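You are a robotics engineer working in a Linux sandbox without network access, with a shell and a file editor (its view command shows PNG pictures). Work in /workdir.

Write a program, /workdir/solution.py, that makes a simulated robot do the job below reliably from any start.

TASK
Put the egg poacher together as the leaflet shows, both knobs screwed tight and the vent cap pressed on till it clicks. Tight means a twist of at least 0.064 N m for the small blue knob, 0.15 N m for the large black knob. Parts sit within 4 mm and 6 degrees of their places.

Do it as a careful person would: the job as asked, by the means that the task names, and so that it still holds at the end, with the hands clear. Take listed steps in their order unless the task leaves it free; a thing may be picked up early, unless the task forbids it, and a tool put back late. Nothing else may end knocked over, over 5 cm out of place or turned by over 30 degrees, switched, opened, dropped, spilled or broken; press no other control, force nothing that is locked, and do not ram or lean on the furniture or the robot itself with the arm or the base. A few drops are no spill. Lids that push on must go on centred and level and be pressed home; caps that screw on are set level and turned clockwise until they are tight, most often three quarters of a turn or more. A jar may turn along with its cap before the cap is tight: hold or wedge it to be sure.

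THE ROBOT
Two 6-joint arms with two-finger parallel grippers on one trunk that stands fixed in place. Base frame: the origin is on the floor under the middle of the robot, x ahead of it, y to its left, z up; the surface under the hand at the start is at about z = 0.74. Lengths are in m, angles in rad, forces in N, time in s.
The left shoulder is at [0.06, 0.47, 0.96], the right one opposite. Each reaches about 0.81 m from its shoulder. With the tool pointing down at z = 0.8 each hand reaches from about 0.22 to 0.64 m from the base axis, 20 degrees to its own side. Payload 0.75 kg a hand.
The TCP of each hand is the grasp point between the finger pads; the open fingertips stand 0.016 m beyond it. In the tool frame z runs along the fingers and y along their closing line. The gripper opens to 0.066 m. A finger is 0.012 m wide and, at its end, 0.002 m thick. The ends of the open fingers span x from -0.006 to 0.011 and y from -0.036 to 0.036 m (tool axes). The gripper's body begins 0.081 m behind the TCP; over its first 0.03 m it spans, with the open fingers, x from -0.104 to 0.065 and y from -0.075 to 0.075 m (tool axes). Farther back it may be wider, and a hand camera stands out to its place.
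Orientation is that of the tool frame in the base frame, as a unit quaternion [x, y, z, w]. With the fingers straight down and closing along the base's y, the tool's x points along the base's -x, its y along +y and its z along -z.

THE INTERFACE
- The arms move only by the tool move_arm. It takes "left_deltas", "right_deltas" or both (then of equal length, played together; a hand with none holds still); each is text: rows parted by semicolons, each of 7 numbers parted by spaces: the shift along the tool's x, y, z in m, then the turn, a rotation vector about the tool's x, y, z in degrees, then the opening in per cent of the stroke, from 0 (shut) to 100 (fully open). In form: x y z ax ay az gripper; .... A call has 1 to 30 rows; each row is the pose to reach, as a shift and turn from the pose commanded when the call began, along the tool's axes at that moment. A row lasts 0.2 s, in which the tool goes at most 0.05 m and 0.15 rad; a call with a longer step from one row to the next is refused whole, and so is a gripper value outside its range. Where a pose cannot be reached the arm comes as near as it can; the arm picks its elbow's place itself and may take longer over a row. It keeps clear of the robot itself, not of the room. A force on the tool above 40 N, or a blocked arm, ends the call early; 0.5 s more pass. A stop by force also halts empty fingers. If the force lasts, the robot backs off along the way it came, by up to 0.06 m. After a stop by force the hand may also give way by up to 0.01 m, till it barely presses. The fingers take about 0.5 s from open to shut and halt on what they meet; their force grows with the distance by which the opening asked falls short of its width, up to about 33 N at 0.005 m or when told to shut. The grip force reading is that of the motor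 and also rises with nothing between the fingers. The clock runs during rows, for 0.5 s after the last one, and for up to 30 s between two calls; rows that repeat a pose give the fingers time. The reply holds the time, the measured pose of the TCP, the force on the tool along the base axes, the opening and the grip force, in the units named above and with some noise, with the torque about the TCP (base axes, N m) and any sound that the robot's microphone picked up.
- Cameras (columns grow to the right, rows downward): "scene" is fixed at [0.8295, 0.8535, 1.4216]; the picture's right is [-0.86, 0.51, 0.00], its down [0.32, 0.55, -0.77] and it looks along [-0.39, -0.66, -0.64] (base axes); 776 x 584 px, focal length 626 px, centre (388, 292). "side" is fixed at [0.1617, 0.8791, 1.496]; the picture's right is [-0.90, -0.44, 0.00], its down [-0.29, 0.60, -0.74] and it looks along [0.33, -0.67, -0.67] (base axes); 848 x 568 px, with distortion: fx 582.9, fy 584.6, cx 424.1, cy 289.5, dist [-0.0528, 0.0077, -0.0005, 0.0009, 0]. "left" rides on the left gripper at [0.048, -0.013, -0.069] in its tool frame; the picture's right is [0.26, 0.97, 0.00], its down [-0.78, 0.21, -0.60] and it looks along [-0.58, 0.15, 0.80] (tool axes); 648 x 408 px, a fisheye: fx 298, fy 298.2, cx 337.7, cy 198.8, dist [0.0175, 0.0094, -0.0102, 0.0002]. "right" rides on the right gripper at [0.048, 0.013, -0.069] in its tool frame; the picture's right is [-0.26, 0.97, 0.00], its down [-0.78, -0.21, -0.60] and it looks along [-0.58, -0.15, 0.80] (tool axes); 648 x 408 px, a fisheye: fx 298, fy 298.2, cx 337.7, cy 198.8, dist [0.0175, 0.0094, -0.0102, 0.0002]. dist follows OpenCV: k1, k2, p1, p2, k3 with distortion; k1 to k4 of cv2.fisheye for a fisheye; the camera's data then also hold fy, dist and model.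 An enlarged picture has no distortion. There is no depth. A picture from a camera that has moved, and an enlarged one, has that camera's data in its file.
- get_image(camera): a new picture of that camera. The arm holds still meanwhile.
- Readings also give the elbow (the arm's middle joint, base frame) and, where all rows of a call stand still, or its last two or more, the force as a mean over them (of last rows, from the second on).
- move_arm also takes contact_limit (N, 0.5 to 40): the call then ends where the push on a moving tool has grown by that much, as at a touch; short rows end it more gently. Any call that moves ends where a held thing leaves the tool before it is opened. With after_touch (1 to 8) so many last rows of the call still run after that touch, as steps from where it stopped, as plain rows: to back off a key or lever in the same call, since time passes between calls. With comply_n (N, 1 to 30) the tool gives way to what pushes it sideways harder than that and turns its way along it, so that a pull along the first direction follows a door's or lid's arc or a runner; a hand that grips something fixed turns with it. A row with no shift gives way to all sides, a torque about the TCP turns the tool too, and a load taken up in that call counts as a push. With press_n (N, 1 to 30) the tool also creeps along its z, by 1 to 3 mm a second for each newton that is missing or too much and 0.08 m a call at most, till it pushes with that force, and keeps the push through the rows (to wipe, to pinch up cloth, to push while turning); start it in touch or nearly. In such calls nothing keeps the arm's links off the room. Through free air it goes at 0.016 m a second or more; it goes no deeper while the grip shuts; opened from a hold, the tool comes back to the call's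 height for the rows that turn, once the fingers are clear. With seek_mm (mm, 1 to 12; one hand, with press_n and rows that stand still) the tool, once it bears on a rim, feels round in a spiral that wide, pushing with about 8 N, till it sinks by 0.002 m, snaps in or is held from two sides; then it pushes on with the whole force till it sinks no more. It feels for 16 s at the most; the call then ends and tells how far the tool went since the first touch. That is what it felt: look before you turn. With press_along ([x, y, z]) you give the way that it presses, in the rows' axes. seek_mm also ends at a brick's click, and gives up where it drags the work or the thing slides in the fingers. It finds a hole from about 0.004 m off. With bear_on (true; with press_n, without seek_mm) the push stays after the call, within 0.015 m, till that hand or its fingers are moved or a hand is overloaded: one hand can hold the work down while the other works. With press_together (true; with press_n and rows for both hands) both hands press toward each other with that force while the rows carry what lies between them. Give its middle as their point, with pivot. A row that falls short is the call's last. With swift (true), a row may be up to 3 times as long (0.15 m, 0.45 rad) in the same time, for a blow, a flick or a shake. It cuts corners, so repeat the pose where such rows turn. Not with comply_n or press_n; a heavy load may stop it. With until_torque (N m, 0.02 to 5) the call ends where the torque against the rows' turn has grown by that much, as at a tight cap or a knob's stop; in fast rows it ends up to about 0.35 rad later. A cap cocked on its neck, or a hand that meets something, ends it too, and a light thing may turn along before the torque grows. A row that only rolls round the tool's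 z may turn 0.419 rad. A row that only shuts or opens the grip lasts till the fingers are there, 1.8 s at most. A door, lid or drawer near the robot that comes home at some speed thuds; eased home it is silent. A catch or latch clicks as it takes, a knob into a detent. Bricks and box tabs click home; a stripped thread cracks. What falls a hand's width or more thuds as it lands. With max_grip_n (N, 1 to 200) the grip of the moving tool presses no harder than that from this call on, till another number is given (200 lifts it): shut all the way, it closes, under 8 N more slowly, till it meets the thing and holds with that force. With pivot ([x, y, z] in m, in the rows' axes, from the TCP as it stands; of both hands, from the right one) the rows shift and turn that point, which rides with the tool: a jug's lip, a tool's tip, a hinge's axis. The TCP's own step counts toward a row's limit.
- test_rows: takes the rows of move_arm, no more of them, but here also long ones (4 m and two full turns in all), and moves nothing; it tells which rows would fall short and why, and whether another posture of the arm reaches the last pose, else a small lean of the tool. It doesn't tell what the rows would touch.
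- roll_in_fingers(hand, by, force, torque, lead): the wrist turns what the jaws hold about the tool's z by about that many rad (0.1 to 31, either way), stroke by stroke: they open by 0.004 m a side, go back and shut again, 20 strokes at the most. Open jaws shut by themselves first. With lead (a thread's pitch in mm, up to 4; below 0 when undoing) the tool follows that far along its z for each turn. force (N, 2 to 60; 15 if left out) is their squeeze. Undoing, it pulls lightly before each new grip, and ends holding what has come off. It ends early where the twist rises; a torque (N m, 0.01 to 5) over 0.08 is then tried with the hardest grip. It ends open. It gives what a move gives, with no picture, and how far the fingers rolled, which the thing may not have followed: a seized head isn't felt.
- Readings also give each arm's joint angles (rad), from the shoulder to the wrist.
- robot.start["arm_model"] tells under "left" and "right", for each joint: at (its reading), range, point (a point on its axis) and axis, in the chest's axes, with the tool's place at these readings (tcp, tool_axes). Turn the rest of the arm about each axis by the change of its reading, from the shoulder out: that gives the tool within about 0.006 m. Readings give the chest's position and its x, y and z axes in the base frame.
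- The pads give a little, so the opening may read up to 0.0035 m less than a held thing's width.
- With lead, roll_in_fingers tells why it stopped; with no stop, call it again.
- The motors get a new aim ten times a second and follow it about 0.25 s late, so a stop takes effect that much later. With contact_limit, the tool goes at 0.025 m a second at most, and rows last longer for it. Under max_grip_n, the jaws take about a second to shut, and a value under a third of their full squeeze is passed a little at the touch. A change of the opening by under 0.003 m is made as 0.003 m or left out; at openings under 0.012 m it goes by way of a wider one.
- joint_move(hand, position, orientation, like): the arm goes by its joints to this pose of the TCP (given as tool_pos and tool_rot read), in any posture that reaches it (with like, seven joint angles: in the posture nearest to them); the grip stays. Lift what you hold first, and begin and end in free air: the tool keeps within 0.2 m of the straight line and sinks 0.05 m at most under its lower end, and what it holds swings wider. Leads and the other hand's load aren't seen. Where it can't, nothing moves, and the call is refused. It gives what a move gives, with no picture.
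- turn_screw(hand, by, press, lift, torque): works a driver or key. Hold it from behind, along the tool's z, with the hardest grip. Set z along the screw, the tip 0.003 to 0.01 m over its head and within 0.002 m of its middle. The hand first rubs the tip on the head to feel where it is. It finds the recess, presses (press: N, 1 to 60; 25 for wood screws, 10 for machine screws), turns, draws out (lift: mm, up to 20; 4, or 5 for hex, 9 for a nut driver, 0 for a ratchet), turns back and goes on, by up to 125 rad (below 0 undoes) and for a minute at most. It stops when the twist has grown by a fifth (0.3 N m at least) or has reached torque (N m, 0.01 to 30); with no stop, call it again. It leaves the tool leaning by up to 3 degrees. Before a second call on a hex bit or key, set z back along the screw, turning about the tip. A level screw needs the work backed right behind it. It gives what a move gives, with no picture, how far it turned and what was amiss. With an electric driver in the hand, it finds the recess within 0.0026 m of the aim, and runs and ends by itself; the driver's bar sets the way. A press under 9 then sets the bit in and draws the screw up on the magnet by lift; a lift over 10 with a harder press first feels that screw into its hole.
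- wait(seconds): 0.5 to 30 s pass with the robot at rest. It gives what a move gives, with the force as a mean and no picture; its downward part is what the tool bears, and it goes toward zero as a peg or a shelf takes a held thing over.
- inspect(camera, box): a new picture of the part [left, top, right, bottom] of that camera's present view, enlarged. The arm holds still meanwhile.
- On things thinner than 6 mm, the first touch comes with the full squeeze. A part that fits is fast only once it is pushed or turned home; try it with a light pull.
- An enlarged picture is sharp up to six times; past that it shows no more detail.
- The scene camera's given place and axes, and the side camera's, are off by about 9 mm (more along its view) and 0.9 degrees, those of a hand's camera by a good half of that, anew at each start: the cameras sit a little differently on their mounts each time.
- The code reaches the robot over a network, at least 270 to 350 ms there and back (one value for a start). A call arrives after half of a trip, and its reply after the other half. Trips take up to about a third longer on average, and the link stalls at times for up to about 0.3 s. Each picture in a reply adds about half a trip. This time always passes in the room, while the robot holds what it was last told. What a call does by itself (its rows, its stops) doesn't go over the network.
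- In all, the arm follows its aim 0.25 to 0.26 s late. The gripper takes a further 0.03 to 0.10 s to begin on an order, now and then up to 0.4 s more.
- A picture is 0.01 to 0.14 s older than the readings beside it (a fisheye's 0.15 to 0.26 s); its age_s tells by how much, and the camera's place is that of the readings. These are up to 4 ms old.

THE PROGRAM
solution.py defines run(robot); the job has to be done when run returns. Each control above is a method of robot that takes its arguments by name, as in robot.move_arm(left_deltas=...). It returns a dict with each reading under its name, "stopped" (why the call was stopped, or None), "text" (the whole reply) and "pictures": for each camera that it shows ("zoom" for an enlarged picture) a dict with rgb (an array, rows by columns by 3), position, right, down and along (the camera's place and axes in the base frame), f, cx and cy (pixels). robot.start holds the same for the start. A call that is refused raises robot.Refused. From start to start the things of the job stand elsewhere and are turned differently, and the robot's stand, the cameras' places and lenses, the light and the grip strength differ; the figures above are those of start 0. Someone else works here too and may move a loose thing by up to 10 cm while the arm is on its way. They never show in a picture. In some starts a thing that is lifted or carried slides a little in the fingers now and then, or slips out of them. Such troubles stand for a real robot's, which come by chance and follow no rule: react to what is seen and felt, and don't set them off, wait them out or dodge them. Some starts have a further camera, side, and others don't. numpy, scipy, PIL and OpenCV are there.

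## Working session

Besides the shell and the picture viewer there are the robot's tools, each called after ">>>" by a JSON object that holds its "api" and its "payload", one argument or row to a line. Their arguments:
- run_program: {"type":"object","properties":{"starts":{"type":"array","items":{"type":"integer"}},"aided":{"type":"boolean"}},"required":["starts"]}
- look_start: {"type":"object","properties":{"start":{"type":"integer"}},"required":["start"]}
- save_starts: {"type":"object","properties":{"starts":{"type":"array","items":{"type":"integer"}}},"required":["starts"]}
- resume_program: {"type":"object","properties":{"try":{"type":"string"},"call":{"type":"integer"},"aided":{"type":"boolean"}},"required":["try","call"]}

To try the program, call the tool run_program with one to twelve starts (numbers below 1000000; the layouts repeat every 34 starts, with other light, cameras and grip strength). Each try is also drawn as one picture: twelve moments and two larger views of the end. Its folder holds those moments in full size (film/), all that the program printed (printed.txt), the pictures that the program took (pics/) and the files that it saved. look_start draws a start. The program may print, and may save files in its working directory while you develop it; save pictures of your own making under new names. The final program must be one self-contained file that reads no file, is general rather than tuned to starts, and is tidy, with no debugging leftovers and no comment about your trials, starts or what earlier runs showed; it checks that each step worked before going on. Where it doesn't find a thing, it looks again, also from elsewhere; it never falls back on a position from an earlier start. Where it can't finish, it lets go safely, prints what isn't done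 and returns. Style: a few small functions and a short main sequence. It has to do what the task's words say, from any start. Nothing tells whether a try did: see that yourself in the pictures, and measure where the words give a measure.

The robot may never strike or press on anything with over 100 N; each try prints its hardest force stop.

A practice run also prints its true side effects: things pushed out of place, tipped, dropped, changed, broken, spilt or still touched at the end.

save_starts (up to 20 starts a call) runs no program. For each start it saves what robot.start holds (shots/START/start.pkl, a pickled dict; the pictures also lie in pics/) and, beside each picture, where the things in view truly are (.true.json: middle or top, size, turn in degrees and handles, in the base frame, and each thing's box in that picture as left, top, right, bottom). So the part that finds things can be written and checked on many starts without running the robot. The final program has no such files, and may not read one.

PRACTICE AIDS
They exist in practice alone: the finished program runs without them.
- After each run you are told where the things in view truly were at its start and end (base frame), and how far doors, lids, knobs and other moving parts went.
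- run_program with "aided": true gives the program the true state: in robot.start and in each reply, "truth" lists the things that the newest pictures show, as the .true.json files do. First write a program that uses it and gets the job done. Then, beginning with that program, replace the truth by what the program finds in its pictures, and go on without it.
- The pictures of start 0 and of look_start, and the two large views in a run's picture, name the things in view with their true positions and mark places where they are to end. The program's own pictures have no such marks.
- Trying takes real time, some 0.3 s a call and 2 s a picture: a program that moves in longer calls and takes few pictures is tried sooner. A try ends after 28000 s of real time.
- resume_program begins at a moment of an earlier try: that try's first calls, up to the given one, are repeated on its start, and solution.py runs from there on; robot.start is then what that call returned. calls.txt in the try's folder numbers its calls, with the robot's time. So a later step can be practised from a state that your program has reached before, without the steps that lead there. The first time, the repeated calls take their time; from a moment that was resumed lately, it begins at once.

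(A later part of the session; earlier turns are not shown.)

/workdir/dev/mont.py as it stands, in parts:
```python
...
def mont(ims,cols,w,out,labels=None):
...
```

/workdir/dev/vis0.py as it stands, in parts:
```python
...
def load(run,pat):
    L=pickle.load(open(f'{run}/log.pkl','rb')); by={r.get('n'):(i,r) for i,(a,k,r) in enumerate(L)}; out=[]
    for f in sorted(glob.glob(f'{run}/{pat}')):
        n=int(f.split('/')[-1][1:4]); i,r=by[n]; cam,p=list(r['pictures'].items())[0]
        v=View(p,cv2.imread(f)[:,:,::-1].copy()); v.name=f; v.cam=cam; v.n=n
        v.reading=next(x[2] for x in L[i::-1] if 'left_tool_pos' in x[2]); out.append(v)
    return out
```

```bash
cd /workdir; grep -E '^(go|wait|step|same|down|up|again|press)' runs/008_start0/printed.txt | cut -c1-190 | sed 's/  */ /g' | head -48;  grep -E '^(go|wait|step|same|down|up|again|press)' runs/008_start1/printed.txt | cut -c1-190 | sed 's/  */ /g' | sed -n 1,46p | cut -d'F' -f1
```

```text
go 3 t6.3 p [ 1.6 -2.9 60.6] q [ 2.2 -100.4 -31.9 -5. 124.9 8.3] lead [ -2.2 4.3 16.7 5. -13.6 -8.3] F [1.0, -1.3, 2.4] None [0.16, 0.09, 0.02] 
wait 4 t7.6 p [ 1.7 -2.5 59.3] q [ 2.2 -99.4 -30.9 -5. 122.9 8.3] lead [ -2.2 3.3 15.7 5. -11.6 -8.3] F [1.1, -0.6, 1.4] [0.31, -0.4, 2.23] [0.17, 0.14, 0.03] 
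wait 5 t9.0 p [ 1.5 -2.4 58.9] q [ 2.2 -99.4 -30.9 -5. 121.9 8.3] lead [ -2.2 3.3 15.7 5. -10.6 -8.3] F [1.3, 1.0, 2.1] [0.24, 0.1, 2.49] [0.17, 0.1, 0.03] 
step 6 t10.0 p [ 1.6 -3.1 54.2] q [ 2.2 -85.4 -38.9 -5. 121.9 8.3] lead [-2.2 2.7 5.3 5. -5.6 -8.3] F [-4.5, 9.5, 2.4] None [-0.09, -0.02, 0.0] 
step 7 t11.1 p [ 3.4 -6.3 53.1] q [ 2.2 -72.4 -56.9 -5. 126.9 6.3] lead [-2.2 3.3 4.6 5. -5.4 -6.3] F [-5.0, 9.0, 0.5] None [-0.18, -0.08, 0.03] 
wait 8 t12.5 p [ 3.6 -6.6 53.2] q [ 2.2 -71.4 -58.9 -5. 128.9 6.3] lead [-2.2 2.3 6.6 5. -7.4 -6.3] F [-4.6, 8.3, 0.0] [-5.32, 8.3, 0.64] [-0.19, -0.11, 0.02] 
step 9 t13.5 p [ 1.6 -3.2 47.8] q [ 2.2 -71.4 -38.9 -5. 115.9 6.3] lead [-2.2 -4.8 7.6 5. -8.4 -6.3] F [2.6, -4.4, 1.3] None [0.2, 0.13, 0.0] 
step 10 t14.6 p [ 0.1 -0.4 43.7] q [ 2.2 -71.4 -24.9 -5. 105.9 6.3] lead [ -2.2 -11.7 14.3 5. -12.2 -6.3] F [2.7, -5.5, 1.6] None [0.16, 0.13, 0.04] 
wait 11 t15.9 p [-0.2 0.6 42.5] q [ 2.2 -71.4 -19.9 -5. 103.9 6.3] lead [ -2.2 -11.7 9.3 5. -10.2 -6.3] F [3.2, -6.6, -0.8] [2.94, -5.67, 0.06] [0.2, 0.09, 0.04] 
step 12 t17.1 p [ 0.9 -1.5 44.4] q [ 2.2 -71.4 -26.9 -5. 103.9 4.3] lead [-2.2 1.8 -2.3 5. -5. -4.3] F [-4.2, 6.8, 0.5] None [-0.13, -0.08, 0.01] 
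step 13 t18.1 p [ 3.2 -5. 45.5] q [ 2.2 -64.4 -45.9 -5. 107.9 4.3] lead [-2.2 8.3 -2.2 5. -3.7 -4.3] F [-5.3, 8.7, 1.5] None [-0.2, -0.09, 0.0] 
wait 14 t19.5 p [ 3.4 -5.2 45.6] q [ 2.2 -62.4 -47.9 -5. 108.9 4.3] lead [-2.2 6.3 -0.2 5. -4.7 -4.3] F [-4.3, 7.3, 2.3] [-5.23, 8.31, 0.97] [-0.16, -0.08, 0.02] 
step 15 t20.6 p [ 2.8 -4.1 43.3] q [ 2.2 -62.4 -40.9 -5. 103.9 4.3] lead [ -2.2 -0.6 13.6 5. -13.6 -4.3] F [1.8, -2.8, 2.3] None [0.18, 0.13, 0.01] 
step 16 t21.6 p [ 0.7 -0.5 37.2] q [ 0.2 -62.4 -19.9 -5. 88.9 4.3] lead [ -0.2 -7.2 13. 5. -12.4 -4.3] F [2.4, -4.4, 0.5] None [0.16, 0.09, 0.01] 
wait 17 t23.0 p [ 0.6 -0.2 36.9] q [ 0.2 -62.4 -17.9 -5. 86.9 4.3] lead [ -0.2 -7.2 11. 5. -10.4 -4.3] F [1.8, -4.1, 1.4] [2.07, -4.22, 1.0] [0.2, 0.1, -0.01] 
step 18 t24.0 p [ 1.7 0. 37. ] q [ -1.8 -62.4 -17.9 -5. 84.9 1.3] lead [ -4. -3.7 11.8 5. -12.6 -7. ] F [-0.1, -0.2, 1.9] None [0.12, 0.09, -0.01] 
step 19 t25.1 p [ 4.6 1.6 36.7] q [ -6.8 -62.4 -16.9 -5. 81.9 -5.7] lead [ -4.8 -0.2 11.3 5. -13.7 -5.8] F [1.7, -3.4, 1.4] None [0.19, 0.12, 0.02] 
wait 20 t26.5 p [ 4.8 1.9 35.9] q [ -8.8 -62.4 -14.9 -5. 79.9 -5.7] lead [ -2.8 -0.2 9.3 5. -11.7 -5.8] F [0.6, -4.6, 1.2] [1.57, -3.69, 1.43] [0.2, 0.1, 0.02] 
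step 21 t27.5 p [ 5.1 1.7 35.3] q [ -8.8 -62.4 -10.9 -5. 74.9 -5.7] lead [ 3. 3.2 6.2 5. -11. -0. ] F [1.3, -3.1, 1.5] None [0.21, 0.12, 0.01] 
step 22 t28.6 p [ 3.7 0.5 34.6] q [ -4.8 -60.4 -10.9 -5. 70.9 -0.7] lead [ 4.8 4.7 7. 5. -11.2 0.7] F [-0.8, 1.9, 1.5] None [0.19, 0.14, -0.01] 
wait 23 t29.9 p [ 3.5 0.4 34.3] q [ -4.8 -60.4 -10.9 -5. 68.9 -0.7] lead [ 4.8 4.7 7. 5. -9.2 0.7] F [-0.8, 2.3, 2.5] [-0.78, 1.92, 2.3] [0.17, 0.13, 0.02] 
same 24 t31.0 p [ 3.4 0.4 34.1] q [ -4.8 -60.4 -10.9 -5. 68.9 -0.7] lead [ 4.8 4.7 7. 5. -9.2 0.7] F [-0.7, 2.2, 2.4] [-0.7, 1.49, 2.13] [0.14, 0.13, -0.01] 
same 25 t32.0 p [ 3.4 0.6 33.9] q [ -4.8 -58.4 -10.9 -5. 68.9 -0.7] lead [ 4.8 2.7 7. 5. -9.2 0.7] F [-0.7, 1.7, 1.8] [-0.85, 2.03, 2.09] [0.1, 0.1, -0.01] 
same 26 t33.1 p [ 3.3 0.5 33.7] q [ -2.8 -58.4 -10.9 -5. 68.9 -0.7] lead [ 2.8 2.7 7. 5. -9.2 0.7] F [-1.2, 2.0, 1.6] [-0.78, 2.17, 2.07] [0.17, 0.1, 0.01] 
same 27 t34.2 p [ 3.2 0.5 33.5] q [ -2.8 -58.4 -10.9 -5. 68.9 -0.7] lead [ 2.8 2.7 7. 5. -9.2 0.7] F [-2.1, 2.4, 1.2] [-1.03, 2.54, 1.9] [0.06, 0.04, 0.0] 
down 28 t35.7 p [ 3.3 0.3 30. ] q [ -2.8 -51.4 -10.9 -5. 61.9 -0.7] lead [ 2.8 2.8 8.1 5. -10.5 0.7] F [-1.9, 3.5, 2.2] [-1.36, 2.81, 2.53] [0.18, 0.13, 0.03] 
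down 29 t37.1 p [ 3.3 -0.3 27.1] q [ -2.8 -46.4 -10.9 -5. 54.9 -0.7] lead [ 2.8 5. 9.1 5. -11.7 0.7] F [-1.5, 1.0, 1.5] [-0.91, 1.4, 2.39] [0.17, 0.11, 0.0] 
down 30 t38.6 p [ 2.9 -0.3 22.3] q [ -2.8 -37.4 -10.9 -5. 46.9 -0.7] lead [ 2.8 3.3 9.9 5. -11.7 0.7] F [-1.8, 0.0, 3.1] [-0.28, 1.2, 2.55] [0.19, 0.1, -0.01] 
down 31 t40.1 p [ 3.2 -0.1 18.4] q [ -2.8 -29.4 -10.9 -5. 39.9 -0.7] lead [ 2.8 2.7 10.5 5. -12.7 0.7] F [-0.9, 3.5, 2.1] [-0.85, 2.45, 2.61] [0.21, 0.12, -0.01] 
down 32 t41.5 p [ 3.8 -1.2 15.7] q [ -2.8 -23.4 -10.9 -5. 28.9 -0.7] lead [ 2.8 4.2 10.8 5. -9.6 0.7] F [0.3, -1.1, 3.0] [0.56, -0.41, 2.41] [0.16, 0.14, 0.0] 
down 33 t43.0 p [ 3.6 -1.1 12. ] q [ -2.8 -18.4 -9.9 -5. 19.9 -0.7] lead [ 2.8 6.8 10. 5. -8.4 0.7] F [1.1, -1.1, 2.8] [0.88, -1.57, 2.55] [0.21, 0.09, 0.02] 
down 34 t44.4 p [ 3.1 -0.5 7.2] q [-2.8 -9.4 -9.9 -5. 14.9 -0.7] lead [ 2.8 5.5 10. 5. -11.1 0.7] F [-0.8, 1.7, 2.6] [-0.15, 0.45, 2.64] [0.19, 0.13, 0.0] 
down 35 t45.9 p [ 3.4 -0.7 3.5] q [-2.8 -3.4 -7.9 -5. 4.9 -0.7] lead [ 2.8 7.3 7.8 5. -8.7 0.7] F [0.3, -1.0, 2.4] [0.11, -0.61, 2.58] [0.2, 0.12, 0.0] 
down 36 t47.4 p [ 3.6 -1.1 1.3] q [-2.8 0.6 -7.9 -5. -2.1 -0.7] lead [ 2.8 11.2 7.4 5. -9.2 0.7] F [-0.4, 1.1, 8.2] [0.27, 0.05, 6.95] [0.18, 0.17, -0.04] 
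down 37 t48.8 p [ 3.7 -1.2 1.2] q [-2.8 0.6 -7.9 -5. -2.1 -0.7] lead [ 2.8 19.2 6.8 5. -16.5 0.7] F [-3.5, 6.6, 12.5] [-3.3, 6.74, 11.46] [0.19, 0.25, -0.08] 
down 38 t50.3 p [ 3.7 -1.3 1.2] q [-2.8 2.6 -7.9 -5. -2.1 -1.7] lead [ 2.8 25.3 6. 5. -23.8 1.7] F [-4.6, 10.0, 16.4] [-4.91, 9.4, 16.4] [0.28, 0.39, -0.06] 
down 39 t51.8 p [ 3.8 -1.3 1.1] q [-2.8 2.6 -7.9 -5. -2.1 -3.7] lead [ 2.8 33.5 5. 5. -31. 3.7] F [-6.7, 13.4, 22.7] [-6.7, 12.88, 21.05] [0.35, 0.47, -0.08] 
wait 40 t55.6 p [ 3.8 -1.4 1.1] q [-2.8 2.6 -7.9 -5. -2.1 -5.7] lead [ 2.8 33.5 5. 5. -31. 5.7] F [-8.8, 15.5, 23.1] [-7.5, 14.33, 23.38] [0.23, 0.45, -0.17] 
up 41 t57.1 p [ 3.7 -1.4 1.1] q [-2.8 2.6 -7.9 -5. -2.1 -5.7] lead [ 2.8 23.3 6.2 5. -22. 5.7] F [-6.1, 12.1, 17.8] [-6.12, 12.33, 18.66] [0.0, 0.23, -0.17] 
up 42 t58.5 p [ 3.7 -1.3 1.2] q [-2.8 2.6 -9.9 -5. -0.1 -5.7] lead [ 2.8 13.2 9.1 5. -14.9 5.7] F [-6.1, 10.6, 9.1] [-5.5, 10.31, 10.78] [-0.09, 0.02, -0.07] 
up 43 t60.0 p [ 3.6 -1.3 1.3] q [-2.8 2.6 -9.9 -5. 0.9 -3.7] lead [ 2.8 3.3 9.7 5. -6.6 3.7] F [-0.7, 2.5, 6.1] [-1.54, 3.56, 6.41] [-0.06, 0.02, -0.03] 
up 44 t61.5 p [ 3. -0.3 1.1] q [-2.8 2.6 -9.9 -7. 4.9 1.3] lead [ 2.8 -6.5 10. 7. -1.1 -1.3] F [0.4, -0.3, 0.7] [0.89, -0.68, 1.38] [-0.18, -0.1, -0.04] 
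again 46 t63.9 p [ 2.6 0.1 17.3] q [ -2.8 -32.4 -0.9 -5. 25.9 1.3] lead [ 2.8 15.1 0.9 5. -8.6 -1.3] F [0.9, -0.9, 2.1] None [0.15, 0.1, 0.01] 
press5 47 t66.7 p [2.6 0. 1. ] q [-1.8 -3.4 3.1 -7. -7.1 1.3] lead [ 1.8 -13.9 -3.1 7. 24.4 -1.3] F [-1.0, 2.7, 12.0] [0.41, 0.58, 7.32] [0.01, 0.2, -0.02] 
wait 48 t68.0 p [2.6 0. 1. ] q [-1.8 -3.4 3.1 -7. -7.1 1.3] lead [ 1.8 -13.9 -3.1 7. 24.4 -1.3] F [-0.7, 1.8, 11.2] [-0.39, 2.02, 10.91] [0.14, 0.24, -0.03] 
press10 49 t70.9 p [2.6 0. 1. ] q [-1.8 -4.4 3.1 -7. -9.1 1.3] lead [ 1.8 -12.9 -3.1 7. 26.4 -1.3] F [-0.5, 4.2, 13.8] [-0.79, 3.01, 12.68] [0.17, 0.26, -0.07] 
wait 50 t72.3 p [2.6 0. 1. ] q [-1.8 -4.4 3.1 -7. -9.1 1.3] lead [ 1.8 -12.9 -3.1 7. 26.4 -1.3] F [-1.0, 3.0, 13.1] [-1.3, 3.66, 13.22] [0.23, 0.26, -0.05] 
press20 51 t75.1 p [ 2.7 -0.2 0.9] q [ -1.8 -4.4 4.1 -7. -11.1 -1.7] lead [ 1.8 -12.9 -4.1 7. 28.4 1.7] F [-5.4, 11.4, 21.8] [-4.96, 10.21, 21.53] [0.16, 0.37, -0.13] 
go 3 t7.1 p [ 1.7 -1.9 60.1] q [ 2.1 -99.2 -32.3 -9.1 129.2 13. ] lead [ -2.1 3.1 17.1 9.1 -17.9 -13. ] 
wait 4 t8.4 p [ 1.6 -1.8 59.1] q [ 2.1 -97.2 -32.3 -9.1 127.2 13. ] lead [ -2.1 1.1 17.1 9.1 -15.9 -13. ] 
wait 5 t9.8 p [ 1.4 -1.6 58.7] q [ 2.1 -97.2 -31.3 -9.1 127.2 13. ] lead [ -2.1 1.1 16.1 9.1 -15.9 -13. ] 
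step 6 t10.8 p [ 1.9 -2.1 53.2] q [ 2.1 -81.2 -39.3 -9.1 127.2 11. ] lead [ -2.1 -1.5 5.7 9.1 -10.9 -11. ] 
step 7 t11.9 p [ 3.6 -4.9 50.9] q [ 2.1 -69.2 -57.3 -9.1 129.2 11. ] lead [ -2.1 0.1 5. 9.1 -7.7 -11. ] 
wait 8 t13.3 p [ 3.8 -5.2 50.5] q [ 2.1 -67.2 -60.3 -9.1 130.2 11. ] lead [ -2.1 -1.9 8. 9.1 -8.7 -11. ] 
step 9 t14.3 p [ 3. -3.8 47.9] q [ 2.1 -65.2 -50.3 -9.1 122.2 11. ] lead [ -2.1 -11. 19. 9.1 -14.7 -11. ] 
step 10 t15.5 p [ 1.4 -1.3 43.4] q [ 2.1 -65.2 -34.3 -9.1 109.2 11. ] lead [ -2.1 -17.8 23.6 9.1 -15.5 -11. ] 
wait 11 t16.8 p [ 1.3 -1. 43. ] q [ 2.1 -65.2 -32.3 -9.1 109.2 11. ] lead [ -2.1 -17.8 21.6 9.1 -15.5 -11. ] 
step 12 t17.9 p [ 1.8 -1.6 43.6] q [ 2.1 -65.2 -34.3 -9.1 109.2 10. ] lead [ -2.1 -4.4 5.1 9.1 -10.3 -10. ] 
step 13 t19.0 p [ 3.5 -4.6 42.6] q [ 2.1 -57.2 -52.3 -9.1 109.2 10. ] lead [ -2.1 1.1 4.2 9.1 -5. -10. ] 
wait 14 t20.4 p [ 3.8 -4.9 42.8] q [ 2.1 -55.2 -53.3 -9.1 111.2 10. ] lead [ -2.1 -0.9 5.2 9.1 -7. -10. ] 
step 15 t21.4 p [ 3.5 -4. 41.2] q [ 2.1 -55.2 -46.3 -9.1 106.2 10. ] lead [ -2.1 -7.8 19. 9.1 -15.9 -10. ] 
step 16 t22.5 p [ 1. 0.5 34.4] q [ 0.1 -55.2 -22.3 -9.1 89.2 10. ] lead [ -0.1 -14.4 15.4 9.1 -12.7 -10. ] 
wait 17 t23.9 p [ 0.9 0.8 34.1] q [ 0.1 -55.2 -20.3 -9.1 89.2 10. ] lead [ -0.1 -14.4 13.4 9.1 -12.7 -10. ] 
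step 18 t24.9 p [ 3.3 1.1 34. ] q [ -2.9 -55.2 -20.3 -9.1 85.2 6. ] lead [ -2.9 -10.9 14.1 9.1 -12.9 -11.7] 
step 19 t26.0 p [ 6.7 2.8 33.8] q [ -9.9 -55.2 -20.3 -9.1 80.2 -2. ] lead [ -1.7 -7.4 14.7 9.1 -12. -9.5] 
wait 20 t27.3 p [ 6.7 3.1 33.5] q [ -9.9 -55.2 -18.3 -9.1 80.2 -2. ] lead [ -1.7 -7.4 12.7 9.1 -12. -9.5] 
step 21 t28.5 p [ 6. 2.3 33.2] q [ -8.9 -55.2 -18.3 -9.1 76.2 -1. ] lead [ 3.1 -4. 13.6 9.1 -12.3 -4.7] 
step 22 t29.7 p [ 4. 0.4 32.9] q [ -2.9 -55.2 -18.3 -9.1 73.2 4. ] lead [ 2.9 -0.5 14.3 9.1 -13.5 -4. ] 
wait 23 t31.1 p [ 3.7 0.4 32.5] q [ -2.9 -53.2 -17.3 -10.1 73.2 4. ] lead [ 2.9 -2.5 13.3 10.1 -13.5 -4. ] 
same 24 t32.2 p [ 3.9 0.4 32.5] q [ -2.9 -53.2 -17.3 -10.1 73.2 4. ] lead [ 2.9 -2.5 13.3 10.1 -13.5 -4. ] 
same 25 t33.2 p [ 3.8 0.5 32.3] q [ -2.9 -53.2 -17.3 -10.1 73.2 4. ] lead [ 2.9 -2.5 13.3 10.1 -13.5 -4. ] 
same 26 t34.3 p [ 3.7 0.5 32.1] q [ -2.9 -53.2 -17.3 -10.1 73.2 4. ] lead [ 2.9 -2.5 13.3 10.1 -13.5 -4. ] 
same 27 t35.4 p [ 3.4 0.3 31.7] q [ -2.9 -53.2 -17.3 -10.1 73.2 4. ] lead [ 2.9 -2.5 13.3 10.1 -13.5 -4. ] 
down 28 t36.8 p [ 3.4 0.7 29.5] q [ -2.9 -48.2 -17.3 -10.1 69.2 4. ] lead [ 2.9 -0.4 14.5 10.1 -17.8 -4. ] 
down 29 t38.3 p [ 3.6 -0.5 26.6] q [ -2.9 -43.2 -17.3 -10.1 59.2 4. ] lead [ 2.9 1.8 15.5 10.1 -16. -4. ] 
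down 30 t39.8 p [ 3.8 -0.4 22.2] q [ -2.9 -34.2 -15.3 -10.1 50.2 4. ] lead [ 2.9 0.1 14.2 10.1 -15. -4. ] 
down 31 t41.2 p [ 3.9 -0.4 17.9] q [ -2.9 -27.2 -15.3 -10.1 41.2 4. ] lead [ 2.9 0.5 14.8 10.1 -14. -4. ] 
down 32 t42.7 p [ 3.7 -0.4 14.2] q [ -2.9 -20.2 -15.3 -10.1 34.2 4. ] lead [ 2.9 1. 15.2 10.1 -14.9 -4. ] 
down 33 t44.2 p [ 3.8 -0.6 9.8] q [ -2.9 -11.2 -15.3 -10.1 26.2 4. ] lead [ 2.9 -0.4 15.4 10.1 -14.7 -4. ] 
down 34 t45.7 p [3.3 0.2 4.2] q [ -2.9 -1.2 -15.3 -10.1 19.2 6. ] lead [ 2.9 -2.7 15.4 10.1 -15.4 -6. ] 
down 35 t47.1 p [ 3.9 -0.6 2.1] q [ -1.9 2.8 -15.3 -10.1 10.2 6. ] lead [ 1.9 1.1 15.2 10.1 -14. -6. ] 
down 36 t48.6 p [ 3.5 -0.2 -0.7] q [ -2.9 7.8 -15.3 -10.1 8.2 8. ] lead [ 2.9 4. 14.7 10.1 -19.5 -8. ] 
down 37 t50.0 p [ 3.6 -0.2 -0.7] q [ -2.9 7.8 -15.3 -10.1 8.2 10. ] lead [ 2.9 12. 14.1 10.1 -26.9 -10. ] 
down 38 t51.5 p [ 3.7 -0.3 -0.8] q [ -2.9 7.8 -15.3 -10.1 7.2 11. ] lead [ 2.9 20.1 13.3 10.1 -33.1 -11. ] 
down 39 t53.0 p [ 3.7 -0.4 -0.8] q [ -1.9 7.8 -13.3 -10.1 7.2 13. ] lead [ 1.9 28.3 10.3 10.1 -40.3 -13. ] 
wait 40 t56.9 p [ 3.7 -0.4 -0.8] q [ -1.9 7.8 -13.3 -10.1 5.2 13. ] lead [ 1.9 28.3 10.3 10.1 -38.3 -13. ] 
up 41 t58.4 p [ 3.7 -0.3 -0.8] q [ -1.9 7.8 -13.3 -10.1 5.2 13. ] lead [ 1.9 18.1 11.6 10.1 -29.3 -13. ] 
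up 42 t59.9 p [ 3.6 -0.3 -0.7] q [ -1.9 7.8 -13.3 -10.1 5.2 13. ] lead [ 1.9 8. 12.5 10.1 -20.2 -13. ] 
up 43 t61.4 p [ 3.5 -0.2 -0.6] q [ -1.9 7.8 -13.3 -10.1 7.2 13. ] lead [ 1.9 -1.9 13.1 10.1 -12.9 -13. ] 
up 44 t62.9 p [ 3.4 -0.1 -0.6] q [ -1.9 7.8 -13.3 -10.1 7.2 10. ] lead [ 1.9 -11.7 13.4 10.1 -3.4 -10. ] 
again 46 t65.3 p [ 3.5 -0.5 14.7] q [ -1.9 -22.2 -13.3 -10.1 34.2 10. ] lead [ 1.9 4.9 13.3 10.1 -16.9 -10. ] 
press5 47 t68.2 p [ 3.6 -0.4 -0.5] q [ -1.9 5.8 -11.3 -10.1 3.2 10. ] lead [ 1.9 -23.1 11.3 10.1 14.1 -10. ] 
wait 48 t69.5 p [ 3.6 -0.4 -0.5] q [ -1.9 5.8 -11.3 -10.1 3.2 10. ] lead [ 1.9 -23.1 11.3 10.1 14.1 -10. ] 
press10 49 t72.4 p [ 3.7 -0.4 -0.5] q [ -1.9 5.8 -11.3 -10.1 1.2 10. ] lead [ 1.9 -23.1 11.3 10.1 16.1 -10. ] 
```

```bash
cd /workdir
cat > /tmp/c.py <<'E'
import sys; sys.path.insert(0,'dev')
from vis0 import *; from mont import mont
np.set_printoptions(precision=2,suppress=True,linewidth=200)
def tab(rgb):
    a=cv2.GaussianBlur(rgb.astype(np.float32),(0,0),2)[::4,::4].reshape(-1,3); a=a[a.min(1)>60]
    c=np.log(a[:,0]/a[:,2]); k=(c<-.1)&(c>-.55); return np.median(a[k],0),np.median(c[k]),np.median(np.log(a[k,1]/a[k,2])),k.mean()
for run in ('006_start8','006_start24'):
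    for v in load('runs/'+run,'i*.png'):
        m,c,g,f=tab(v.rgb); print(run[-2:],v.n,v.cam[0],m.round(0),'%.2f %.2f %.2f'%(c,g,f),'mean',v.rgb.mean().round(0),end=' | ')
    print()
A=[]
for s in range(34):
    S=pickle.load(open(f'shots/{s}/start.pkl','rb'))
    for h in('left','right'):
        m,c,g,f=tab(S['pictures'][h]['rgb']); A.append(np.r_[m,c,g,f])
A=np.array(A); print(np.percentile(A,[0,10,50,90,100],axis=0))
print([k for k in S],S['pictures']['left'].keys(),{k:v for k,v in S['pictures']['left'].items() if k!='rgb'},S['arm_model']['left'])
ims=[cv2.imread(f) for f in sorted(glob.glob('runs/005_start0/i*.png'))]
print(sorted(glob.glob('runs/005_start0/i*.png')))
mont([pickle.load(open(f'shots/{s}/start.pkl','rb'))['pictures'][h]['rgb'][:,:,::-1] for s,h in[(1,'right'),(5,'left'),(9,'right'),(14,'right'),(17,'left'),(21,'right'),(26,'right'),(30,'left')]]+[cv2.imread('runs/005_start0/i089.png')],3,520,'/tmp/a.png')
E
python3 /tmp/c.py
```

```text
t8 20 l [136. 152. 163.] -0.17 -0.07 0.56 mean 113.0 | t8 22 l [144. 161. 173.] -0.18 -0.07 0.64 mean 121.0 | t8 24 l [132. 148. 159.] -0.19 -0.07 0.67 mean 109.0 | t8 26 l [139. 155. 165.] -0.17 -0.07 0.66 mean 113.0 | t8 28 l [135. 152. 163.] -0.18 -0.07 0.62 mean 117.0 | t8 30 l [136. 152. 163.] -0.18 -0.07 0.72 mean 106.0 | t8 32 l [120. 137. 150.] -0.21 -0.08 0.83 mean 98.0 | t8 34 l [116. 133. 145.] -0.22 -0.09 0.91 mean 94.0 | t8 43 l [112. 130. 142.] -0.24 -0.09 0.96 mean 92.0 | t8 60 l [126. 143. 155.] -0.21 -0.08 0.86 mean 100.0 | t8 69 l [115. 133. 146.] -0.24 -0.09 0.95 mean 95.0 | t8 72 r [133. 153. 166.] -0.22 -0.09 0.61 mean 122.0 | t8 74 r [138. 158. 169.] -0.22 -0.09 0.74 mean 121.0 | t8 76 r [147. 166. 176.] -0.20 -0.08 0.78 mean 123.0 | t8 78 r [135. 153. 163.] -0.22 -0.09 0.80 mean 113.0 | t8 80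 r [137. 156. 165.] -0.22 -0.09 0.75 mean 117.0 | t8 82 r [137. 157. 171.] -0.23 -0.09 0.57 mean 124.0 | 
24 20 l [120. 138. 154.] -0.25 -0.11 0.53 mean 103.0 | 24 22 l [120. 139. 155.] -0.26 -0.11 0.61 mean 111.0 | 24 24 l [108. 127. 143.] -0.28 -0.12 0.67 mean 97.0 | 24 26 l [114. 134. 151.] -0.27 -0.12 0.65 mean 103.0 | 24 28 l [111. 129. 145.] -0.27 -0.11 0.60 mean 104.0 | 24 30 l [118. 136. 152.] -0.25 -0.11 0.82 mean 96.0 | 24 32 l [115. 134. 151.] -0.26 -0.11 0.77 mean 100.0 | 24 34 l [123. 143. 161.] -0.26 -0.11 0.87 mean 106.0 | 24 43 l [106. 125. 142.] -0.29 -0.12 0.94 mean 94.0 | 24 60 l [121. 139. 155.] -0.25 -0.11 0.79 mean 101.0 | 24 69 l [ 98. 116. 132.] -0.29 -0.12 0.94 mean 87.0 | 24 72 r [123. 135. 146.] -0.16 -0.07 0.52 mean 104.0 | 24 74 r [121. 132. 143.] -0.16 -0.07 0.49 mean 101.0 | 24 76 r [112. 125. 136.] -0.17 -0.07 0.51 mean 94.0 | 24 78 r [110. 122. 132.] -0.17 -0.07 0.57 mean 91.0 | 24 80 r [114. 125. 134.] -0.16 -0.07 0.44 mean 91.0 | 24 82 r [ 92. 104. 113.] -0.20 -0.09 0.48 mean 81.0 | 24 84 r [128. 138. 148.] -0.14 -0.06 0.33 mean 115.0 | 
[[ 97.2  109.06 114.14  -0.4   -0.18   0.2 ]
 [104.44 121.45 131.92  -0.29  -0.12   0.44]
 [121.31 140.42 155.98  -0.23  -0.09   0.58]
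 [144.75 163.46 182.03  -0.16  -0.05   0.65]
 [162.55 196.77 218.66  -0.12  -0.04   0.87]]
['stopped', 'text', 'time_s', 'left_tool_pos', 'left_tool_rot', 'left_force', 'left_ft_torque', 'left_opening', 'left_grip_force', 'left_joint angles', 'left_elbow', 'right_tool_pos', 'right_tool_rot', 'right_force', 'right_ft_torque', 'right_opening', 'right_grip_force', 'right_joint angles', 'right_elbow', 'chest position', 'chest axes', 'pictures', 'arm_model'] dict_keys(['position', 'right', 'down', 'along', 'f', 'cx', 'cy', 'fy', 'dist', 'model', 'age_s', 'rgb']) {'position': array([0.22, 0.09, 1.15]), 'right': array([-0.25,  0.97,  0.01]), 'down': array([0.78, 0.2 , 0.59]), 'along': array([ 0.57,  0.16, -0.8 ]), 'f': 298.0, 'cx': 337.7, 'cy': 198.8, 'fy': 298.2, 'dist': array([ 0.02,  0.01, -0.01,  0.  ]), 'model': 'fisheye', 'age_s': 0.213} {'at': [1.04667, 0.22811, 0.0, 1.20044, 0.0014, 1.72491, 1.04301], 'range': [[-3.05433, 3.05433], [-1.81514, 1.22173], [0.0, 0.0], [0.03491, 3.10669], [-3.05433, 3.05433], [-1.8326, 2.19911], [-3.05433, 3.05433]], 'point': [[0.06, 0.47, -0.048], [0.06, 0.47, 0.0], [0.06, 0.47, 0.0], [0.123, 0.3611, 0.2788], [0.2221, 0.1897, 0.3071], [0.2716, 0.104, 0.3213], [0.2709, 0.105, 0.2166]], 'axis': [[0.0, 0.0, -1.0], [0.8657, 0.5005, 0.0], [0.0, 0.0, 0.0], [0.8657, 0.5005, 0.0], [-0.4954, 0.857, -0.1418], [0.8658, 0.5003, -0.0013], [0.0071, -0.0097, 0.9999]], 'slides': [False, False, False, False, False, False, False], 'tcp': [0.2703, 0.1059, 0.1216], 'tool_axes': [[-1.0, 0.003, 0.0063], [0.0031, 0.9999, 0.0097], [-0.0063, 0.0097, -0.9999]]}
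['runs/005_start0/i003.png', 'runs/005_start0/i005.png', 'runs/005_start0/i007.png', 'runs/005_start0/i009.png', 'runs/005_start0/i011.png', 'runs/005_start0/i013.png', 'runs/005_start0/i015.png', 'runs/005_start0/i017.png', 'runs/005_start0/i019.png', 'runs/005_start0/i021.png', 'runs/005_start0/i023.png', 'runs/005_start0/i025.png', 'runs/005_start0/i027.png', 'runs/005_start0/i029.png', 'runs/005_start0/i031.png', 'runs/005_start0/i033.png', 'runs/005_start0/i035.png', 'runs/005_start0/i037.png', 'runs/005_start0/i039.png', 'runs/005_start0/i041.png', 'runs/005_start0/i043.png', 'runs/005_start0/i045.png', 'runs/005_start0/i047.png', 'runs/005_start0/i049.png', 'runs/005_start0/i051.png', 'runs/005_start0/i053.png', 'runs/005_start0/i055.png', 'runs/005_start0/i057.png', 'runs/005_start0/i059.png', 'runs/005_start0/i061.png', 'runs/005_start0/i063.png', 'runs/005_start0/i065.png', 'runs/005_start0/i067.png', 'runs/005_start0/i069.png', 'runs/005_start0/i071.png', 'runs/005_start0/i073.png', 'runs/005_start0/i075.png', 'runs/005_start0/i077.png', 'runs/005_start0/i079.png', 'runs/005_start0/i081.png', 'runs/005_start0/i083.png', 'runs/005_start0/i085.png', 'runs/005_start0/i087.png', 'runs/005_start0/i089.png', 'runs/005_start0/i091.png', 'runs/005_start0/i093.png']
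```

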